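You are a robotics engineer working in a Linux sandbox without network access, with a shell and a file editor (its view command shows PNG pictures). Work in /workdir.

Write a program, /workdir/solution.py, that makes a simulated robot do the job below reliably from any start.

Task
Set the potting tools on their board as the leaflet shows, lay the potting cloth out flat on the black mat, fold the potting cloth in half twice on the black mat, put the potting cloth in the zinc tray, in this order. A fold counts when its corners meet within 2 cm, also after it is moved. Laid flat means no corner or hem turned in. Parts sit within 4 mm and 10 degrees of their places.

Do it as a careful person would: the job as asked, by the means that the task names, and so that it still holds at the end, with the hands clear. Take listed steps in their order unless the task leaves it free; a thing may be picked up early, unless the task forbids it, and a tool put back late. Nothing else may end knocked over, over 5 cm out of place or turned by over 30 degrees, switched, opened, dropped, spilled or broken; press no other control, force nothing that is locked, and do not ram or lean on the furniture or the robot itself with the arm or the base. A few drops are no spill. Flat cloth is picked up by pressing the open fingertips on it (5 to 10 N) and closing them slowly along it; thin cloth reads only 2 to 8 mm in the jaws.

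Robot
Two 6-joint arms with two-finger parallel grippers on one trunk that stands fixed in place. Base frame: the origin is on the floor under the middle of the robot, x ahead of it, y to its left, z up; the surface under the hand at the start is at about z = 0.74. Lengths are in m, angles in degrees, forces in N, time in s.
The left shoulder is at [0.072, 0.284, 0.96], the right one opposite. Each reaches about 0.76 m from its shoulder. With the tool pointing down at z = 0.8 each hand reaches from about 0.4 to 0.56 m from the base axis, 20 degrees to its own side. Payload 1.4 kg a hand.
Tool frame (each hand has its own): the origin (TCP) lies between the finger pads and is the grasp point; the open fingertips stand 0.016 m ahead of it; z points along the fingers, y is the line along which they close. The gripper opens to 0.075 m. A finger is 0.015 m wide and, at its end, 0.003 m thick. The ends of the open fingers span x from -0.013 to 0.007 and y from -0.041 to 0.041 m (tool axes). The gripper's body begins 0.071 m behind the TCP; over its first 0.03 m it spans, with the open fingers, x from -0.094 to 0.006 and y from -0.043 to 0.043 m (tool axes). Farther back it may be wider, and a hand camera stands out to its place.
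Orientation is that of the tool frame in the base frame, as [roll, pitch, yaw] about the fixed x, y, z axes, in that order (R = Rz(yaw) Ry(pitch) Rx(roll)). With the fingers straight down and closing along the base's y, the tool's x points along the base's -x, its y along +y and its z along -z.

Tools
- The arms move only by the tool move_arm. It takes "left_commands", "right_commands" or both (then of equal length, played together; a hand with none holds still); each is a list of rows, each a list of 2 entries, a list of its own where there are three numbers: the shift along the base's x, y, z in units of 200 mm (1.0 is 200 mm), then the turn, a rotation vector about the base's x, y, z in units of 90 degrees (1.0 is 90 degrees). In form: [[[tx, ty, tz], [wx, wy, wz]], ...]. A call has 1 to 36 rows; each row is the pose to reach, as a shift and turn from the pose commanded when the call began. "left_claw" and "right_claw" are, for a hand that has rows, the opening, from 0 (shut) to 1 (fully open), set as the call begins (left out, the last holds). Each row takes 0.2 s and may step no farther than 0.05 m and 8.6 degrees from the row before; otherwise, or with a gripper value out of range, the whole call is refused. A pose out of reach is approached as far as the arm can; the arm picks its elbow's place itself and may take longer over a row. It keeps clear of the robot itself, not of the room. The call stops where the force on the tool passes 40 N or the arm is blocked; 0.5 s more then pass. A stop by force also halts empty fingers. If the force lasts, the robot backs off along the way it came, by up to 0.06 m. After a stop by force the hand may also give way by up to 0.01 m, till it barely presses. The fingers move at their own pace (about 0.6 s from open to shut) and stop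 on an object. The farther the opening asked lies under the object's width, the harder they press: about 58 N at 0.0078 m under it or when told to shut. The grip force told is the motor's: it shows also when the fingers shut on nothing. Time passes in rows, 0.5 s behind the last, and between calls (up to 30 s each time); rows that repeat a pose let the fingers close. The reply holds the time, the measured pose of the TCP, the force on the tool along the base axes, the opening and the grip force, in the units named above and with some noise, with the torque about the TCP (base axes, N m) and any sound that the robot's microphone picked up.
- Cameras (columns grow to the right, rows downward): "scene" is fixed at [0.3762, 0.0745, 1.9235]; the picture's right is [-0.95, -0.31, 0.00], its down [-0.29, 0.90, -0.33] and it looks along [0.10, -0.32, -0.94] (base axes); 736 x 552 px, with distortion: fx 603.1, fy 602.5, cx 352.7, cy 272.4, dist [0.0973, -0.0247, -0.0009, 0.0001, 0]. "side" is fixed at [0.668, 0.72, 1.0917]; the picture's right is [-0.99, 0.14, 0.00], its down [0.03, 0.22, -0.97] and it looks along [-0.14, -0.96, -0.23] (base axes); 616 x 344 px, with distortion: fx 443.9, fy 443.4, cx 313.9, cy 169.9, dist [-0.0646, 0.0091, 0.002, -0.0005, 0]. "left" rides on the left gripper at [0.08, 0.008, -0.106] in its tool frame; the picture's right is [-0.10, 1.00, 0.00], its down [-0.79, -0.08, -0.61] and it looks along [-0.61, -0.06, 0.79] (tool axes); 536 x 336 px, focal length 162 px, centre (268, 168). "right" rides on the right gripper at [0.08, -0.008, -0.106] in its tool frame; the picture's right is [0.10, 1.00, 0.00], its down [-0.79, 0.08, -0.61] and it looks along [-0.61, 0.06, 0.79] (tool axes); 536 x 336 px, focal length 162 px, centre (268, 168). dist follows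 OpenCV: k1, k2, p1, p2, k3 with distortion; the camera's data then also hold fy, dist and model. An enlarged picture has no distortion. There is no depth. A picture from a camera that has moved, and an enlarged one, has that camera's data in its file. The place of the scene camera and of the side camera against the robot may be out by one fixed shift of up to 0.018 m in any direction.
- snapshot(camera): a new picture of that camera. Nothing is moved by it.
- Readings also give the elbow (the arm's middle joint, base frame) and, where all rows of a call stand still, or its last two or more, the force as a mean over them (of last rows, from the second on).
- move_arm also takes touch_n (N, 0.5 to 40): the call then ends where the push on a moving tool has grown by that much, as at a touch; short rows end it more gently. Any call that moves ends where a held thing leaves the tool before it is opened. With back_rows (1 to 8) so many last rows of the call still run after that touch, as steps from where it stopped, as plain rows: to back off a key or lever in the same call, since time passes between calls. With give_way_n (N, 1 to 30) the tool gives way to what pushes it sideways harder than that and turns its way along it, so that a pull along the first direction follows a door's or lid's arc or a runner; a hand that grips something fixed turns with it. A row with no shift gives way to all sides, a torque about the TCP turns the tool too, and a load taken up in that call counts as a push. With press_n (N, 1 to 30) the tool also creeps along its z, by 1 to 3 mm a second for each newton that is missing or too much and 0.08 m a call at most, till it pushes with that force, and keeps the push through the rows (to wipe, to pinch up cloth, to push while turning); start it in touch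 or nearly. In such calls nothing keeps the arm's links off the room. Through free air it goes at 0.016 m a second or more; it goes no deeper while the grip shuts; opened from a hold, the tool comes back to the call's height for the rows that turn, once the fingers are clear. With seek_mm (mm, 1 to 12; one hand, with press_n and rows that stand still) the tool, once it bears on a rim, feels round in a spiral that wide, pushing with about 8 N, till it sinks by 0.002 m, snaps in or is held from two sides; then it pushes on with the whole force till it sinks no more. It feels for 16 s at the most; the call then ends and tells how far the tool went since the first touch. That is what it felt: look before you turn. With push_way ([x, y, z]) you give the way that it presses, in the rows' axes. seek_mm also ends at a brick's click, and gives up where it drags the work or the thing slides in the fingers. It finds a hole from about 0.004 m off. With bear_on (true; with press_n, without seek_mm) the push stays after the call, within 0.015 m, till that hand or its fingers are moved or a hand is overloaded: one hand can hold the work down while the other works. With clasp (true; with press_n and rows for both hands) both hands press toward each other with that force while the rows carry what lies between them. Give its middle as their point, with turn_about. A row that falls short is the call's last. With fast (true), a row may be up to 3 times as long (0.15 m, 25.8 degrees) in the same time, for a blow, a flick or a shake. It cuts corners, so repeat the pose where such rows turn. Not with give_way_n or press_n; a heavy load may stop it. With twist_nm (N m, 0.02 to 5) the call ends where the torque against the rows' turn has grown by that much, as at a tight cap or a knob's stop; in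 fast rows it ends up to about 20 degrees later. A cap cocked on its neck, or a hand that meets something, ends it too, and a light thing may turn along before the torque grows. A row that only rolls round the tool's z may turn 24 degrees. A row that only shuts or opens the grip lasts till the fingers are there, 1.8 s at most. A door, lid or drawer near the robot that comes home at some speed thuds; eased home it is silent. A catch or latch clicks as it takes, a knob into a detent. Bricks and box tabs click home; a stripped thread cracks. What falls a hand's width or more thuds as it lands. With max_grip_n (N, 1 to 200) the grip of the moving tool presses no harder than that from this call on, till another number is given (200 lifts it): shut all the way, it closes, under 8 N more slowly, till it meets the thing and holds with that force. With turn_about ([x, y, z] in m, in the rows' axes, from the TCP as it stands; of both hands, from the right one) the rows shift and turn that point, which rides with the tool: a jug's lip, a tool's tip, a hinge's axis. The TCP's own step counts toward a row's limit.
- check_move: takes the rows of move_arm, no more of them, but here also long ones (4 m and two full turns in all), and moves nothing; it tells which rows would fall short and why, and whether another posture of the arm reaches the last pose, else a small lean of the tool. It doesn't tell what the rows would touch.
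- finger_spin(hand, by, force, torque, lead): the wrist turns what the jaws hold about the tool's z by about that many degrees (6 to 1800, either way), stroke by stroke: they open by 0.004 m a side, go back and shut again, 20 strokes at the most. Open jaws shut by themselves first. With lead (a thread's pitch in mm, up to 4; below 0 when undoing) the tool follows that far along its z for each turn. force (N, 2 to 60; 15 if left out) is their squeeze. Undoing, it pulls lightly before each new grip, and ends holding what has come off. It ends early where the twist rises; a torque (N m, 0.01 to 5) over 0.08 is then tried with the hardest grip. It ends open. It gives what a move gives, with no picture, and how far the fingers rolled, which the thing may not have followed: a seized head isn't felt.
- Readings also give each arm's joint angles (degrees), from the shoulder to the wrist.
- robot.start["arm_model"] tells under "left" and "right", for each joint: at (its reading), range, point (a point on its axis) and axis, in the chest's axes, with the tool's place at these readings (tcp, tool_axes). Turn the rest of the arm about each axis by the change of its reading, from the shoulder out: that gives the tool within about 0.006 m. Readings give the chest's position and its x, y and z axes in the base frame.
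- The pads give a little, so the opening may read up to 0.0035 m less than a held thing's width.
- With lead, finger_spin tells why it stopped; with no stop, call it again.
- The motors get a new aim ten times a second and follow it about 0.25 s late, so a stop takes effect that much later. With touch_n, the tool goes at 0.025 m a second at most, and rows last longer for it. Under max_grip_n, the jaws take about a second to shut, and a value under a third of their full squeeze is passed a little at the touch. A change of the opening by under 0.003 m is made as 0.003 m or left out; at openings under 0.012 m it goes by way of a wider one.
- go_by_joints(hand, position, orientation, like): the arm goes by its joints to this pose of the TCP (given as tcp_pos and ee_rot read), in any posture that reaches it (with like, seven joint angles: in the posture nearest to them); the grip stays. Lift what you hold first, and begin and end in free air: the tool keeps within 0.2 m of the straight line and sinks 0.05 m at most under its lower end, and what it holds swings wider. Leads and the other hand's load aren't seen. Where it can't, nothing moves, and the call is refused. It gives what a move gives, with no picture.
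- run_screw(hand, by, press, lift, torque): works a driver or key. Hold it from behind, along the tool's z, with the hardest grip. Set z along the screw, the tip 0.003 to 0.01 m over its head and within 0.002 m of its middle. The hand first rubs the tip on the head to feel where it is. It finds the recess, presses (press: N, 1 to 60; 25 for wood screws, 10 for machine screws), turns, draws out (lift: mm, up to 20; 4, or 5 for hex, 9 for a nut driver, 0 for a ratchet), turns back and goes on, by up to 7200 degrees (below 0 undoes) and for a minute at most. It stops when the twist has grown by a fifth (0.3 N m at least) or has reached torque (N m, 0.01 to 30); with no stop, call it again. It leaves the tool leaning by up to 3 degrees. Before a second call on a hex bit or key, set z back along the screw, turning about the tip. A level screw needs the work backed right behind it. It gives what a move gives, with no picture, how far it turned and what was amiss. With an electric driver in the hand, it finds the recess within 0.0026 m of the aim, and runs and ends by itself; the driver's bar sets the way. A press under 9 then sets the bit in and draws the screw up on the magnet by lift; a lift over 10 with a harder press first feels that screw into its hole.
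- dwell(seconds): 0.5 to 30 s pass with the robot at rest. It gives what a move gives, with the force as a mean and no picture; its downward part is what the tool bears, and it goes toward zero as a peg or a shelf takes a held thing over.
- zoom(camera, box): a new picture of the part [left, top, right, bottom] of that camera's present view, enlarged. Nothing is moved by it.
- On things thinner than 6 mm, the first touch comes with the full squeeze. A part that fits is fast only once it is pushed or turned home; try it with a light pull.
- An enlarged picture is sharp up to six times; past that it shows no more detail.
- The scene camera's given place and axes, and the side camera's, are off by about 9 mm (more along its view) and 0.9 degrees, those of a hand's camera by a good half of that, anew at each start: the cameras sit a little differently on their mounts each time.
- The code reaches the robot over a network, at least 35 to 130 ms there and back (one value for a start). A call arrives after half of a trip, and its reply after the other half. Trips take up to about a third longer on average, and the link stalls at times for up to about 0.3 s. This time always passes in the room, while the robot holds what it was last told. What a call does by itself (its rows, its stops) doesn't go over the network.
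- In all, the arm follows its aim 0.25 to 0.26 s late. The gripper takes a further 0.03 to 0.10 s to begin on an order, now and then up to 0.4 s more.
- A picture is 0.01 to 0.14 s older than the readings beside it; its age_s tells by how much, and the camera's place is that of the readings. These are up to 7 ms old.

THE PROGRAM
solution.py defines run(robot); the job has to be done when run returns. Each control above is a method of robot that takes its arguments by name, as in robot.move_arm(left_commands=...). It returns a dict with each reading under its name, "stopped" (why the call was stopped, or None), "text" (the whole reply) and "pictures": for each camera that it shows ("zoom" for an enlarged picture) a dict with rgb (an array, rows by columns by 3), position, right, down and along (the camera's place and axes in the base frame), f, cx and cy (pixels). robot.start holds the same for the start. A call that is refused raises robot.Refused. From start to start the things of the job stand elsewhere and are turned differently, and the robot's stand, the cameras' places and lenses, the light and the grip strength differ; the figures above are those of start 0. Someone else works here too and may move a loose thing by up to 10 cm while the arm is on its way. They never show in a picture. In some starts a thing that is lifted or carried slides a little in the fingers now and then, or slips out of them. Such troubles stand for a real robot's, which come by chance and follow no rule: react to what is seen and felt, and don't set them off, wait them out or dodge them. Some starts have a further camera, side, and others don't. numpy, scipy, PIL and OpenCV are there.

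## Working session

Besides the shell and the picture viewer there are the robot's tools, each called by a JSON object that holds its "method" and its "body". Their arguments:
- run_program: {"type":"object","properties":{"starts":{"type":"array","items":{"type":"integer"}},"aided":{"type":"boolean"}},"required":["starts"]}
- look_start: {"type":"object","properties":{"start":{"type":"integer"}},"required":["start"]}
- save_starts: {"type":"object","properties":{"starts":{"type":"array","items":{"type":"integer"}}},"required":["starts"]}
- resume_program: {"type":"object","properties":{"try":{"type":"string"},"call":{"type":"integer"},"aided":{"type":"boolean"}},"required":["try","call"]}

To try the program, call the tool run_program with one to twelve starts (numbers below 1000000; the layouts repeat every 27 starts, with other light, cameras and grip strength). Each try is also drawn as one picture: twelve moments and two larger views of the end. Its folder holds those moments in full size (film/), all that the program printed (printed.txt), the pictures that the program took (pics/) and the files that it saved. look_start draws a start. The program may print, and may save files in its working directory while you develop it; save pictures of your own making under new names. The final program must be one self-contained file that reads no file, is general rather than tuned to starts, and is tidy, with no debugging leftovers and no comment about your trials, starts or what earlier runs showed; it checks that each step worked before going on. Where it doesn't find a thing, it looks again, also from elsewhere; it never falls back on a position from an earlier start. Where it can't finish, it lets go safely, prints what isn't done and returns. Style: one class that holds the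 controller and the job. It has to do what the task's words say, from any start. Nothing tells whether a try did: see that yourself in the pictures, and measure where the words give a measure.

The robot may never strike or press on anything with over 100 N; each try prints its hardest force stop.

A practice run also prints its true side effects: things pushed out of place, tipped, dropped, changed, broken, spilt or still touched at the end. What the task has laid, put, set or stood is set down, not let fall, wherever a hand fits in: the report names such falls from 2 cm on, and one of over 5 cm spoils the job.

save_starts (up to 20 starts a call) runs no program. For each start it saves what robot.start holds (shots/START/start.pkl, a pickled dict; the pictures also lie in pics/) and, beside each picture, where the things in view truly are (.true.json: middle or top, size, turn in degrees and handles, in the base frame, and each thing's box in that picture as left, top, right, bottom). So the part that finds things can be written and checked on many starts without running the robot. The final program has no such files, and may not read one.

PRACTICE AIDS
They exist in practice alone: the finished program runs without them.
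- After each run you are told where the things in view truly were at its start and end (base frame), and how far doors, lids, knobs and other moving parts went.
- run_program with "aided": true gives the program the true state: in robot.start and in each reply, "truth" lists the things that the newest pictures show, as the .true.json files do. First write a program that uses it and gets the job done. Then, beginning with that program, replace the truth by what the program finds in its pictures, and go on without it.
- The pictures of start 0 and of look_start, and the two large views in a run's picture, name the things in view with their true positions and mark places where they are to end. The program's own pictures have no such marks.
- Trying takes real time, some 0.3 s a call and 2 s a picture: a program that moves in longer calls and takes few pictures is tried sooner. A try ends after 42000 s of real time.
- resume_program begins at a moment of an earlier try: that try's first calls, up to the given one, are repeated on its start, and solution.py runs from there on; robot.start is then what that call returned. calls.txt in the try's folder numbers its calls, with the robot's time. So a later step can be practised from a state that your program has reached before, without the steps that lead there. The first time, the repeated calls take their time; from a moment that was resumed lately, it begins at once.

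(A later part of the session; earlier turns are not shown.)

View /workdir/tmp/m.png

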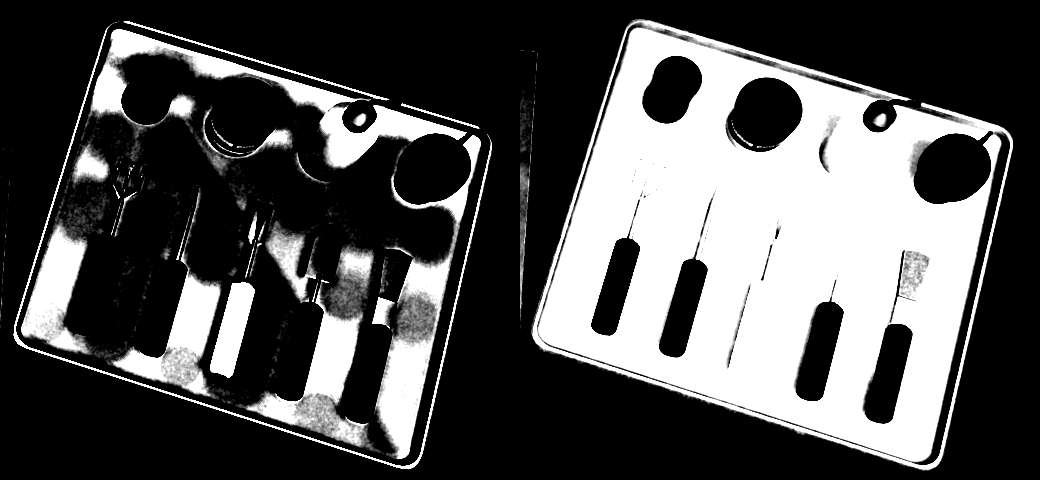

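```bash
cd /workdir && wc -l src/*.py && cat src/f_items.py
```

```text
  205 src/a_geom.py
  254 src/b_vision.py
  107 src/c_body.py
   87 src/d_space.py
  125 src/e_cloth_vision.py
  216 src/f_items.py
  272 src/g_arms.py
  150 src/h_plan.py
  306 src/p_cloth.py
  103 src/q_fold.py
 1825 total


# ---------------------------------------------------------------- the potting tools

def lathed(profile, sides=32):
    """Corner points of a body turned about z; the profile lists heights and radii in mm."""
    angles = (np.arange(sides) + 0.5) * 2 * math.pi / sides
    return np.array([[r * math.cos(a), r * math.sin(a), z] for z, r in profile for a in angles]) / 1000


def lying(points):
    return points[:, [2, 0, 1]]


def flat_head(outline, thick):
    """Corner points of a tool's head from half of its outline, in mm."""
    return np.array([[x, s * y, z * thick / 2] for x, y in outline for s in (1, -1) for z in (1, -1)]) / 1000


def spout_turned(cam, T):
    """A bottle's pose turned to where its spout shows as a dark line; as it is if none does."""
    turns = np.array([slid(T, [0, 0, a]) for a in np.radians(np.arange(0, 360, 4))])
    middle = project(cam, placed(turns, np.linspace(SPOUT[:6].mean(0), SPOUT[6:].mean(0), 8)[2:]))
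    across = np.diff(middle[:, [0, -1]], axis=1)[..., ::-1] * [1, -1]
    across *= 0.0042 * cam.f[0] / norm(apply(T, SPOUT[0]) - cam.T[:3, 3]) / (np.linalg.norm(across, axis=2, keepdims=True) + 1e-9)
    line, *sides = (np.log(sample(cam.image, middle + s * across).mean(2) + 8) for s in (0, 1, -1))
    scores = ndimage.gaussian_filter1d(np.clip(np.minimum(*sides) - line, 0, 0.8).mean(1), 1.2, mode="wrap")
    return turns[scores.argmax()] if scores.max() > 0.2 else T


def head_turned(cam, T):
    """A tool's pose turned end for end if its shaft shows at the other end of the handle."""
    def streaks(P):
        strip = apply(P, box_grid((0.051, 0), (0.008, 0.012), 0.001)).reshape(17, -1, 3)
        return np.abs(np.diff(np.log(sample(cam.image, project(cam, strip)).mean((0, 2)) + 8))).sum()

    return max(T, slid(T, [0, 0, math.pi]), key=streaks)


def kit_item(name, seat, parts, **traits):
    """A thing made of convex (colour, points) parts; the first is the one by which it is found."""
    item = NS(name=name, seat=pose(p=seat), parts=[NS(colour=c, points=p) for c, p in parts], solids=[], **traits)
    points = []
    for part in item.parts:
        low, high = part.points.min(0), part.points.max(0)
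        half = (high - low) / 2
        radius = half[:2].min() * item.upright
        item.solids.append(solid(pose(p=low + half), half - [radius, radius, 0], radius))
        lattice = np.array(list(itertools.product(*(np.linspace(a, b, math.ceil((b - a) / 0.02) + 1) for a, b in zip(low, high)))))
        points.append(lattice - np.maximum(distance_to(item.solids[-1], lattice), 0)[:, None]
                      * np.array([unit((p - low - half) * [1, 1, 0]) for p in lattice]))
    item.bulk = np.concatenate(points)
    return item


def upright(name, well, parts, grip_height, width, force, pointed=lambda cam, T: T):
    """A round thing; its frame lies in the middle of its foot."""
    grasps = [pose(R, [0, 0, grip_height] + 0.003 * R[:, 0]) for yaw in np.radians(np.arange(0, 360, 15))
              for R in (hand_axes(yaw, lean) for lean in np.radians([-26, -14, 0, 12, 24, 33, 42, 52]))]
    return kit_item(name, [*well, -WELL_DEPTH], parts, upright=True, rest=0.0, width=width, force=force,
                    grasps=np.array(grasps), tilts=[0.0], pointed=pointed)


def hand_tool(name, tag, head, head_colour="grey+black"):
    """A tool with an eight-sided handle; its frame lies in the middle of that, with x toward its head."""
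    grasps = [pose(R, [0.008, 0, -0.005 + abs(R[2, 0]) * 0.006] - R @ FINGERTIP) for yaw in (0, math.pi)
              for R in (hand_axes(yaw, lean) for lean in np.radians(np.arange(-24, 41, 8)))]
    parts = [("pale" if tag == "white" else tag, lying(lathed([(-39, 7), (-36, 9.74), (36, 9.74), (39, 7)], 8)))]
    parts += [(head_colour, head[0])] + [(None, points) for points in head[1:]]
    return kit_item(name, [SLOT_X, TAGS[tag], 0.009 - SLOT_DEPTH], parts, upright=False, rest=0.009, width=0.018, force=25,
                    grasps=np.array(grasps), tilts=np.radians([0, -9, 9, -17, 17]), pointed=head_turned)


def shaft(end):
    return lying(lathed([(41, 1.9), (end, 1.9)], 8))


WELL_DEPTH, SLOT_DEPTH, SLOT_X = 0.009, 0.005, -0.040
SPOUT = np.vstack([lying(lathed([(1, 2)], 6)) + [0, 0, 0.1145], lying(lathed([(19, 1.8)], 6)) + [0, 0, 0.1235]])
# In the order of the leaflet's steps.
KIT = [
    upright("air blower", (0.041, 0.136), [
        ("orange", lathed([(13, 17), (18, 20.3), (23, 22.5), (30, 24.2), (39, 24.6), (48, 24.0), (55, 21.5), (73, 7.3)])),
        ("black", lathed([(0, 17.5), (13, 17.5)])), ("black", lathed([(73, 7.3), (82, 3)], 12)),
        ("black", lathed([(82, 3), (111, 1.7)], 8))], 0.043, 0.049, 10),
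    upright("squeeze bottle", (-0.043, 0.136), [
        ("grey", lathed([(0, 19.5), (2.5, 21), (64, 21), (80, 11)])), ("black", lathed([(80, 11), (91, 11), (97, 3)], 16)),
        ("black", lathed([(97, 2), (112, 2)], 6)), ("black", SPOUT)], 0.055, 0.042, 10, spout_turned),
    upright("twine spool", (0.041, 0.066), [
        ("tan", lathed([(45, 19), (50, 19)])), ("tan", lathed([(5, 17.7), (45, 17.7)])), ("tan", lathed([(0, 19), (5, 19)]))],
        0.036, 0.036, 16),
    upright("powder tub", (-0.043, 0.066), [
        ("green", lathed([(36.3, 25), (46, 25), (47, 24)])), ("green+grey", lathed([(0, 23), (2, 23.8), (36.3, 24.2)]))],
        0.036, 0.05, 14),
    hand_tool("white fork", "white", [shaft(72), flat_head([(72, 7), (107, 7)], 2)]),
    hand_tool("purple dibber", "purple", [shaft(90), shaft(103)]),
    hand_tool("blue brush", "blue", [flat_head([(62, 8), (99, 11), (102, 0)], 5), flat_head([(39, 8), (62, 8)], 6)], "wood+tan"),
    hand_tool("yellow rake", "yellow", [shaft(74), flat_head([(74, 13), (104, 13)], 18) + [0, 0, 0.003]]),
    hand_tool("red spade", "red", [shaft(59), flat_head([(60, 11), (106, 11)], 3)]),
]


def convex_outline(cam, T, part):
    """The part's corner points that make its outline in this camera, in order, and their pixels."""
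    pixels = project(cam, apply(T, part.points)).astype(np.float32)
    hull = cv2.convexHull(pixels, returnPoints=False)[:, 0]
    return part.points[hull], pixels[hull]


def silhouette(cam, T, item, step=0.0025):
    """The stretches of an item's coloured parts' outlines that its other parts leave in view."""
    eye = apply(inverse(T), cam.T[:3, 3])
    outlines = [convex_outline(cam, T, part) for part in item.parts]
    edges = []
    for part, (corners, _) in zip(item.parts, outlines):
        if part.colour is None:
            continue
        sides = np.roll(corners, -1, 0) - corners
        lengths = np.linalg.norm(np.cross(sides, unit(corners[0] - eye)), axis=1) + 1e-9
        at = np.arange(step / 2, lengths.sum(), step)
        k = np.searchsorted(lengths.cumsum(), at)
        points = corners[k] + sides[k] * (1 - (lengths.cumsum()[k] - at) / lengths[k])[:, None]
        tangents, normals = sides[k] / np.linalg.norm(sides[k], axis=1)[:, None], np.cross(sides[k], points - eye)
        normals /= (np.linalg.norm(normals, axis=1) * np.sign(((points - part.points.mean(0)) * normals).sum(1)))[:, None]
        beside, shown = project(cam, apply(T, points + 0.0008 * normals)), np.ones(len(points), bool)
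        for other, (_, hull) in zip(item.parts, outlines):
            in_front = norm(other.points.mean(0) - eye) < norm(part.points.mean(0) - eye)
            if other is not part and (in_front or (other.colour or "-")[:5] == part.colour[:5]):
                shown &= [cv2.pointPolygonTest(hull, tuple(u), False) < 0 for u in beside.tolist()]
        edges.append(edge(points[shown], normals[shown], part.colour, tangents=tangents[shown]))
    return [e for e in edges if len(e.points)]


def outline_scores(cam, edges, poses, depth):
    """How well an outline shows at each of the poses, judged at this depth on either side of it."""
    total, weight = np.zeros(len(poses)), 1e-9
    for e in edges:
        image, rarity = likeness(cam, e.inside), np.exp(4 * (e.normals @ e.normals.T - 1)).sum(1) ** -0.8
        rarity *= math.sqrt(len(rarity)) / rarity.sum() * (1 if e is edges[0] else 0.6)
        weight += rarity.sum()
        for i in range(0, len(poses), 8000):
            inner, outer = (project(cam, placed(poses[i:i + 8000], e.points + s * depth * e.normals)) for s in (-1, 1))
            total[i:i + 8000] += stands_out(*(sample(m, side) for m in (image, cam.image) for side in (inner, outer))) @ rarity
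    return total / weight


def poses_round(T, axes, ranges, steps):
    """A lattice of poses round one: turns about its origin, then shifts, along the axes."""
    counts = [round(r / s) if s else 0 for r, s in zip(ranges, steps)]
    v = np.array(list(itertools.product(*(range(-n, n + 1) for n in counts)))) * steps
    poses = np.tile(T, (len(v), 1, 1))
    poses[:, :3, :3] = Rotation.from_rotvec(v[:, :3] @ axes.T).as_matrix() @ T[:3, :3]
    poses[:, :3, 3] += v[:, 3:] @ axes.T
    return poses


def match_item(cam, item, poses, steps, axes=np.eye(3), keep=6):
    """The pose where an item's outline shows best, sought among a lattice with these steps and refined; and its score."""
    steps, scores = np.array(steps), np.zeros(len(poses))
    kinds = np.unique(poses[:, :3, :3].round(1).reshape(-1, 9), axis=0, return_inverse=True)[1].ravel()
    for kind in range(kinds.max() + 1):
        alike = poses[kinds == kind]
        scores[kinds == kind] = outline_scores(cam, silhouette(cam, alike[len(alike) // 2], item, 0.007), alike, 0.6 * steps[3])
    best = poses[np.argsort(-scores)[:keep]]
    for steps in (steps / 2, steps / 4):
        trials = np.array([poses_round(T, axes, steps, steps) for T in best])
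        scores = np.array([outline_scores(cam, silhouette(cam, T, item, 0.004), t, max(0.001, 0.7 * steps[3])) for T, t in zip(best, trials)])
        best = trials[np.arange(len(best)), scores.argmax(1)]
    return best[scores.max(1).argmax()], float(scores.max())


def fit_item(cam, item, T, spread, axes=np.eye(3), hidden=None):
    """Fits an item's pose to a picture, from three distances; the spread is of its turn and shift along the axes."""
    def moved(v):
        return nudged(T, np.r_[axes @ v[:3], axes @ v[3:]])

    def views(v):
        return [(cam, moved(v), lambda: silhouette(cam, moved(v), item), hidden)]

    sight = apply(T, item.parts[0].points.mean(0)) - cam.T[:3, 3]
    scale = 0.001 * cam.f[0] / (sight @ cam.T[:3, 2])
    farther = np.r_[0, 0, 0, unit(sight) @ axes]
    farther *= min(0.008, 2 / norm(farther / spread))
    fit = max((fit_outlines(views, spread, [math.ceil(r * scale) for r in (1.6, 1, 0.6)], s * farther, max(0.8, 0.3 * scale))
               for s in (0, -1, 1)), key=lambda f: f.good)
    fit.pose = moved(fit.v)
    return fit


def spot_item(cam, item, T, ranges, spread, axes=np.eye(3), hidden=None):
    """Seeks an item within these ranges of turn and shift round a pose, and fits it; None if it is not there."""
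    steps = np.where(np.array(ranges) > 0, [0.09, 0.09, 0.09, 0.003, 0.003, 0.004], 0)
    found, score = match_item(cam, item, poses_round(T, axes, ranges, steps), steps, axes)
    fit = fit_item(cam, item, found, np.array(spread), axes, hidden)
    fit.score = score
    return fit


def seek_item(cam, item, places):
    """Seeks an item over the places (n x 3, on the surfaces that may carry it); gives its fit, or None."""
    colour = item.parts[0].colour
    if colour == "pale":
        size = 2 * round(0.014 * cam.f[0] / norm(places.mean(0) - cam.T[:3, 3])) + 1
        light = cv2.blur(cam.image[..., 1], (size // 6 * 2 + 1,) * 2)
        ground = cv2.morphologyEx(light, cv2.MORPH_OPEN, cv2.getStructuringElement(cv2.MORPH_ELLIPSE, (size, size)))
        cam = NS(**{**vars(cam), "maps": {colour: likeness(cam, colour) * np.clip((cam.image[..., 1] / (ground + 1) - 1.04) / 0.1, 0, 1)}})
    places = places + item.rest * UP
    places = places[sample(likeness(cam, colour), project(cam, places + item.parts[0].points.mean(0))[None])[0] > 0.4]
    if not len(places):
        return None
    steps, spread = [0, 0, 0.14 * (not item.upright), 0.004, 0.004, 0], np.array([1e-4, 1e-4, 0.05, 0.003, 0.003, 1e-4])
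    T = match_item(cam, item, level_poses(places, [0] if item.upright else np.radians(np.arange(0, 180, 7.5))), steps)[0]
    T = fit_item(cam, item, T, spread).pose
    fit = fit_item(cam, item, item.pointed(cam, T), spread)
    fit.score = outline_scores(cam, silhouette(cam, fit.pose, item), fit.pose[None], 0.0015)[0]
    return fit
```

```bash
cd /workdir && cat t28.py && cat src/a_geom.py && cat dev.py && cat mk.sh
```

```text
exec(open('mock.py').read())
L=pickle.load(open('runs/009_start28/log.pkl','rb'));t=truth(28)
NAMES={'air blower':'air blower','squeeze bottle':'squeeze bottle','twine spool':'twine spool','powder tub':'sealed powder tub','white fork':'white mini fork','purple dibber':'purple mini dibber','blue brush':'blue mini brush','yellow rake':'yellow mini rake','red spade':'red mini spade'}
def true_item(it,t):
    x=t[NAMES[it.name]];T=TT(x)
    return shifted(T,[0,0,-x['size'][2]/2]) if it.upright else TT(x,x['foot_top_z'][0]+.009)@pose(p=[.039-x['size'][0]/2,0,0])
def draw(im,cam,T,it,col=(0,255,255)):
    for e in silhouette(cam,T,it,.002): dots(im,project(cam,apply(T,e.points)),col)
def dyaw(A,B): return math.degrees(wrap(heading(A[:,0])-heading(B[:,0])))
if __name__=='__main__':
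  g=L['state']['gains'];cam=develop(NS(**L['tray']),g['scene']);im=cam.rgb.copy();tray=L['state']['tray']
  for it in KIT:
    t0=time.time();T0=true_item(it,t)
    f=seek_item(cam,it,apply(tray,box_grid((0,0),(.146,.131),.004)))
    print(it.name,'%.2f'%f.score,np.round((f.pose-T0)[:3,3]*1e3,1),'%.1f'%dyaw(f.pose,T0),'%.2f'%f.share,'%.1fs'%(time.time()-t0));draw(im,cam,f.pose,it)
  ims=[]
  D=pickle.load(open('runs/030_start1/log.pkl','rb'));ck=pickle.load(open('runs/022_start1/ck_41.pkl','rb'))
  for n,z,gain,tt in [(n,z,g['right'],t) for n,c,z in L['items']]+[(n,z,ck['gains']['right'],{n:tt}) for n,z,tt in D[:4]]:
    it=next(i for i in KIT if NAMES[i.name]==n);cam=develop(NS(**z),gain);T0=true_item(it,tt);t0=time.time()
    f=spot_item(cam,it,T0,[0,0,.09*(not it.upright),.015,.015,.004],[.008,.008,.05,.006,.006,.006])
    print(n,'%.2f'%f.score,np.round((f.pose-T0)[:3,3]*1e3,1),np.round(np.degrees(f.v[:3]),1),'%.2f'%f.share,np.round(np.sqrt(np.diag(f.covariance))[3:]*1e3,2),'%.1fs'%(time.time()-t0))
    x=cam.rgb.copy();draw(x,cam,f.pose,it);u=project(cam,apply(f.pose,it.bulk));x0,y0=np.maximum(u.min(0)-12,0).astype(int);o=np.zeros((336,260,3),np.uint8);x=x[y0:y0+336,x0:x0+260];o[:x.shape[0],:x.shape[1]]=x;ims.append(o)
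  save('tmp/m.png',im);save('tmp/m2.png',np.hstack([ims[4],ims[5],ims[16],ims[10],ims[11]]))
"""Potting kit: set the tools on their board, spread the cloth, fold it twice, put it in the tray."""
import itertools
import math
from types import SimpleNamespace as NS

import cv2
import numpy as np
from scipy import ndimage, optimize
from scipy.spatial import cKDTree
from scipy.spatial.transform import Rotation

HANDS = ("left", "right")
SIDE = {"left": 1.0, "right": -1.0}
OTHER = {"left": "right", "right": "left"}
UP = np.array([0.0, 0.0, 1.0])


# ---------------------------------------------------------------- geometry

def unit(v):
    v = np.asarray(v, float)
    return v / (np.linalg.norm(v) + 1e-12)


def norm(v):
    return float(np.linalg.norm(v))


def wrap(a):
    return (a + math.pi) % (2 * math.pi) - math.pi


def heading(v):
    return math.atan2(v[1], v[0])


def direction(a):
    return np.array([math.cos(a), math.sin(a)])


def turn(vector):
    return cv2.Rodrigues(np.asarray(vector, float).reshape(3, 1))[0]


def turn_of(R):
    return Rotation.from_matrix(R[:3, :3]).as_rotvec()


def pose(R=None, p=None):
    T = np.eye(4)
    if R is not None:
        T[:3, :3] = R
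    if p is not None:
        T[:3, 3] = p
    return T


def flat_pose(x, y, z, yaw):
    return pose(turn([0, 0, yaw]), [x, y, z])


def inverse(T):
    return pose(T[:3, :3].T, -T[:3, :3].T @ T[:3, 3])


def apply(T, points):
    return np.asarray(points, float) @ T[:3, :3].T + T[:3, 3]


def shifted(T, by):
    return pose(T[:3, :3], T[:3, 3] + np.asarray(by, float))


def blend(A, B, s):
    R = turn(s * turn_of(B[:3, :3] @ A[:3, :3].T)) @ A[:3, :3]
    return pose(R, A[:3, 3] + s * (B[:3, 3] - A[:3, 3]))


def pose_change(A, B):
    """The shift and the turn, along the outer axes, that lead from one pose to another."""
    return np.array([B[:3, 3] - A[:3, 3], turn_of(B[:3, :3] @ A[:3, :3].T)])


def lift_to(xy, z):
    xy = np.asarray(xy, float)[..., :2]
    return np.concatenate([xy, np.broadcast_to(z, xy.shape[:-1])[..., None]], -1)


def hand_axes(yaw, lean=0.0, toward=None):
    """Tool axes with the fingers down and the gripper's back facing yaw, then leaning their tips toward a heading."""
    R = turn([0, 0, yaw]) @ np.diag([-1.0, 1.0, -1.0])
    toward = yaw if toward is None else toward
    return turn(lean * np.array([math.sin(toward), -math.cos(toward), 0.0])) @ R


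# ---------------------------------------------------------------- arm kinematics

SHOULDER = {h: np.array([0.06, 0.3 * SIDE[h], 0.96]) for h in HANDS}
UPPER_ARM, FOREARM, FOREARM_SET = 0.264, math.hypot(0.245, 0.06), math.atan2(0.06, 0.245)
WRIST_LINK, WRIST_IN_TOOL = 0.074, np.array([-0.044, 0.0, -0.1663])
JOINT_LOW = np.radians([-148, -88, 2, -88, 2, -118])
JOINT_HIGH = np.radians([173, 118, 175, 88, 178, 118])


def solve_arm(hand, T):
    """Joint angles for tool poses (... x 4 x 4), and the slack to the nearest limit (radians; below 0 is out of reach)."""
    s = SIDE[hand]
    x, y, z = T[..., :3, 0], T[..., :3, 1], T[..., :3, 2]
    w = T[..., :3, 3] + T[..., :3, :3] @ WRIST_IN_TOOL - SHOULDER[hand]
    swing = np.arctan2(w[..., 1], w[..., 0])
    c, n = np.cos(swing), np.sin(swing)
    z_out, z_side = c * z[..., 0] + n * z[..., 1], c * z[..., 1] - n * z[..., 0]
    pitch = np.arctan2(z_out, z[..., 2]) % (2 * np.pi)
    q5 = np.arccos(np.clip(-s * z_side, -1, 1))
    pivot = np.stack([c * np.cos(pitch), n * np.cos(pitch), -np.sin(pitch)], -1)
    q6 = s * np.arctan2((y * pivot).sum(-1), (x * pivot).sum(-1))
    out = np.hypot(w[..., 0], w[..., 1]) - 0.02 - WRIST_LINK * np.sin(pitch)
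    high = w[..., 2] - WRIST_LINK * np.cos(pitch)
    bend_cos = (out ** 2 + high ** 2 - UPPER_ARM ** 2 - FOREARM ** 2) / (2 * UPPER_ARM * FOREARM)
    bend = np.arccos(np.clip(bend_cos, -1, 1))
    q2 = np.arctan2(out, high) - np.arctan2(FOREARM * np.sin(bend), UPPER_ARM + FOREARM * np.cos(bend))
    q3 = bend + FOREARM_SET
    q = np.stack([-s * swing, q2, q3, pitch - q2 - q3, q5, q6], -1)
    slack = np.minimum(q - JOINT_LOW, JOINT_HIGH - q).min(-1)
    return q, np.minimum(slack, np.where(bend_cos < 1, bend - 0.2, 0.8 - bend_cos))


def arm_joints(hand, q):
    """Shoulder, elbow, forearm end and wrist of an arm at these joint angles (... x 4 x 3)."""
    swing = -SIDE[hand] * q[..., 0]
    angles = np.stack([q[..., 1], q[..., 1] + q[..., 2] - FOREARM_SET, q[..., 1] + q[..., 2] + q[..., 3]], -1)
    lengths = np.array([UPPER_ARM, FOREARM, WRIST_LINK])
    start = np.zeros_like(angles[..., :1])
    out = 0.02 + np.concatenate([start, np.cumsum(lengths * np.sin(angles), -1)], -1)
    high = np.concatenate([start, np.cumsum(lengths * np.cos(angles), -1)], -1)
    return SHOULDER[hand] + np.stack([out * np.cos(swing)[..., None], out * np.sin(swing)[..., None], high], -1)


def tool_pose(hand, q):
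    s = SIDE[hand]
    R = (turn([0, 0, -s * q[0]]) @ turn([0, q[1] + q[2] + q[3], 0]) @ turn([-s * q[4], 0, 0]) @ turn([0, q[5], 0])
         @ turn([s * math.pi / 2, 0, 0]))
    return pose(R, arm_joints(hand, np.asarray(q))[3] - R @ WRIST_IN_TOOL)


def read_pose(reading, hand):
    R = Rotation.from_euler("xyz", reading[hand + "_ee_rot"], degrees=True).as_matrix()
    return pose(R, reading[hand + "_tcp_pos"])


# ---------------------------------------------------------------- cameras

def camera_of(picture):
    axes = np.array([picture["right"], picture["down"], picture["along"]], float).T
    u, _, vt = np.linalg.svd(axes)
    dist = picture.get("dist")
    return NS(T=pose(u @ vt, picture["position"]), rgb=picture.get("rgb"),
              f=np.array([picture["f"], picture.get("fy", picture["f"])], float),
              c=np.array([picture["cx"], picture["cy"]], float) - 0.5,
              dist=np.zeros(5) if dist is None else np.array(dist, float))


def moved_camera(cam, T):
    return NS(**{**vars(cam), "T": T})


def distortion(cam, n):
    k1, k2, p1, p2, k3 = cam.dist[:5]
    x, y = n[..., 0], n[..., 1]
    r2 = np.minimum(x * x + y * y, 1.5)
    k = 1 + r2 * (k1 + r2 * (k2 + r2 * k3))
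    return np.stack([x * k + 2 * p1 * x * y + p2 * (r2 + 2 * x * x), y * k + p1 * (r2 + 2 * y * y) + 2 * p2 * x * y], -1)


def project(cam, points):
    v = (np.asarray(points, float) - cam.T[:3, 3]) @ cam.T[:3, :3]
    n = v[..., :2] / np.maximum(v[..., 2:], 1e-4)
    if cam.dist.any():
        n = distortion(cam, n)
    return n * cam.f + cam.c


def rays(cam, pixels):
    seen = (np.asarray(pixels, float) - cam.c) / cam.f
    n = seen
    if cam.dist.any():
        for _ in range(8):
            n = n + seen - distortion(cam, n)
    return lift_to(n, 1.0) @ cam.T[:3, :3].T


def on_plane(cam, pixels, z):
    d = rays(cam, pixels)
    return cam.T[:3, 3] + d * ((z - cam.T[2, 3]) / d[..., 2])[..., None]


def sample(image, pixels):
    px = np.clip(pixels, -1e4, 1e4).astype(np.float32)
    return cv2.remap(image, px[..., 0], px[..., 1], cv2.INTER_LINEAR, borderMode=cv2.BORDER_CONSTANT)


def in_view(cam, pixels, margin=1):
    h, w = cam.rgb.shape[:2]
    return ((pixels[..., 0] >= margin) & (pixels[..., 0] <= w - 1 - margin)
            & (pixels[..., 1] >= margin) & (pixels[..., 1] <= h - 1 - margin))
import json,glob,sys,os,pickle
from PIL import Image
_src=''.join(open(f).read() for f in sorted(glob.glob('/workdir/src/[a-y]_*.py')));open('/workdir/tmp/_all.py','w').write(_src);exec(compile(_src,'/workdir/tmp/_all.py','exec'))
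from tr import *
from tools_m import montage
np.set_printoptions(precision=4,suppress=True,linewidth=160)
def load(png):
    d=json.load(open(png[:-4]+'.json')); d['rgb']=np.array(Image.open(png).convert('RGB')); return camera_of(d)
def save(name,im): Image.fromarray(np.asarray(im).astype(np.uint8)).save(name)
def ortho(cam,T,x0,x1,y0,y1,res):
    xs=np.arange(x0,x1,res)+res/2; ys=np.arange(y1,y0,-res)-res/2
    X,Y=np.meshgrid(xs,ys); return sample(cam.rgb,project(cam,apply(T,np.stack([X,Y,0*X],-1))))

def last(n=1):
    d=sorted(glob.glob('/workdir/runs/*'));k=sorted(set(os.path.basename(x)[:3] for x in d))[-n]
    return [x for x in d if os.path.basename(x).startswith(k)]
def cam_from(d,gain=None):
    c=NS(**d);develop(c,colour_gain(c.rgb) if gain is None else gain)
    return cover(c,d['covered']) if 'covered' in d else c
def dots(im,px,col=(0,255,255),r=0):
    for u in np.reshape(px,(-1,2)): cv2.circle(im,tuple(np.clip(np.round(u),-9999,9999).astype(int).tolist()),r,col,-1)
def draw_view(rgb,v,truth=None,text=True):
    im=np.ascontiguousarray(rgb[::-1]);H=im.shape[0]
    def px(p): q=(np.asarray(p)[:2]-v.origin)/PLAN_STEP;return int(q[0]),int(H-1-q[1])
    for c in v.corners:
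        col=(0,255,0) if c.own>.5 else (255,128,0) if c.own>.1 else (0,128,255)
        for s in c.sides: cv2.line(im,px(c.tip),px(c.tip+.03*s),col,1)
        if text: cv2.putText(im,'%.1f s%.2f %d%d a%d'%(c.own,c.stripes,*c.insets,np.degrees(c.angle)),px(c.tip+[-.05,.006]),0,.42,col if c.own>.1 else (120,220,255),1)
    if truth is not None:
        for k,p in enumerate(truth): cv2.circle(im,px(p),3,(255,0,255),-1)
    return im
#!/bin/bash
cd /workdir; cat src/[a-y]_*.py exp/devhead.py $(for n in "$@"; do echo exp/$n.py; done) > solution.py
```

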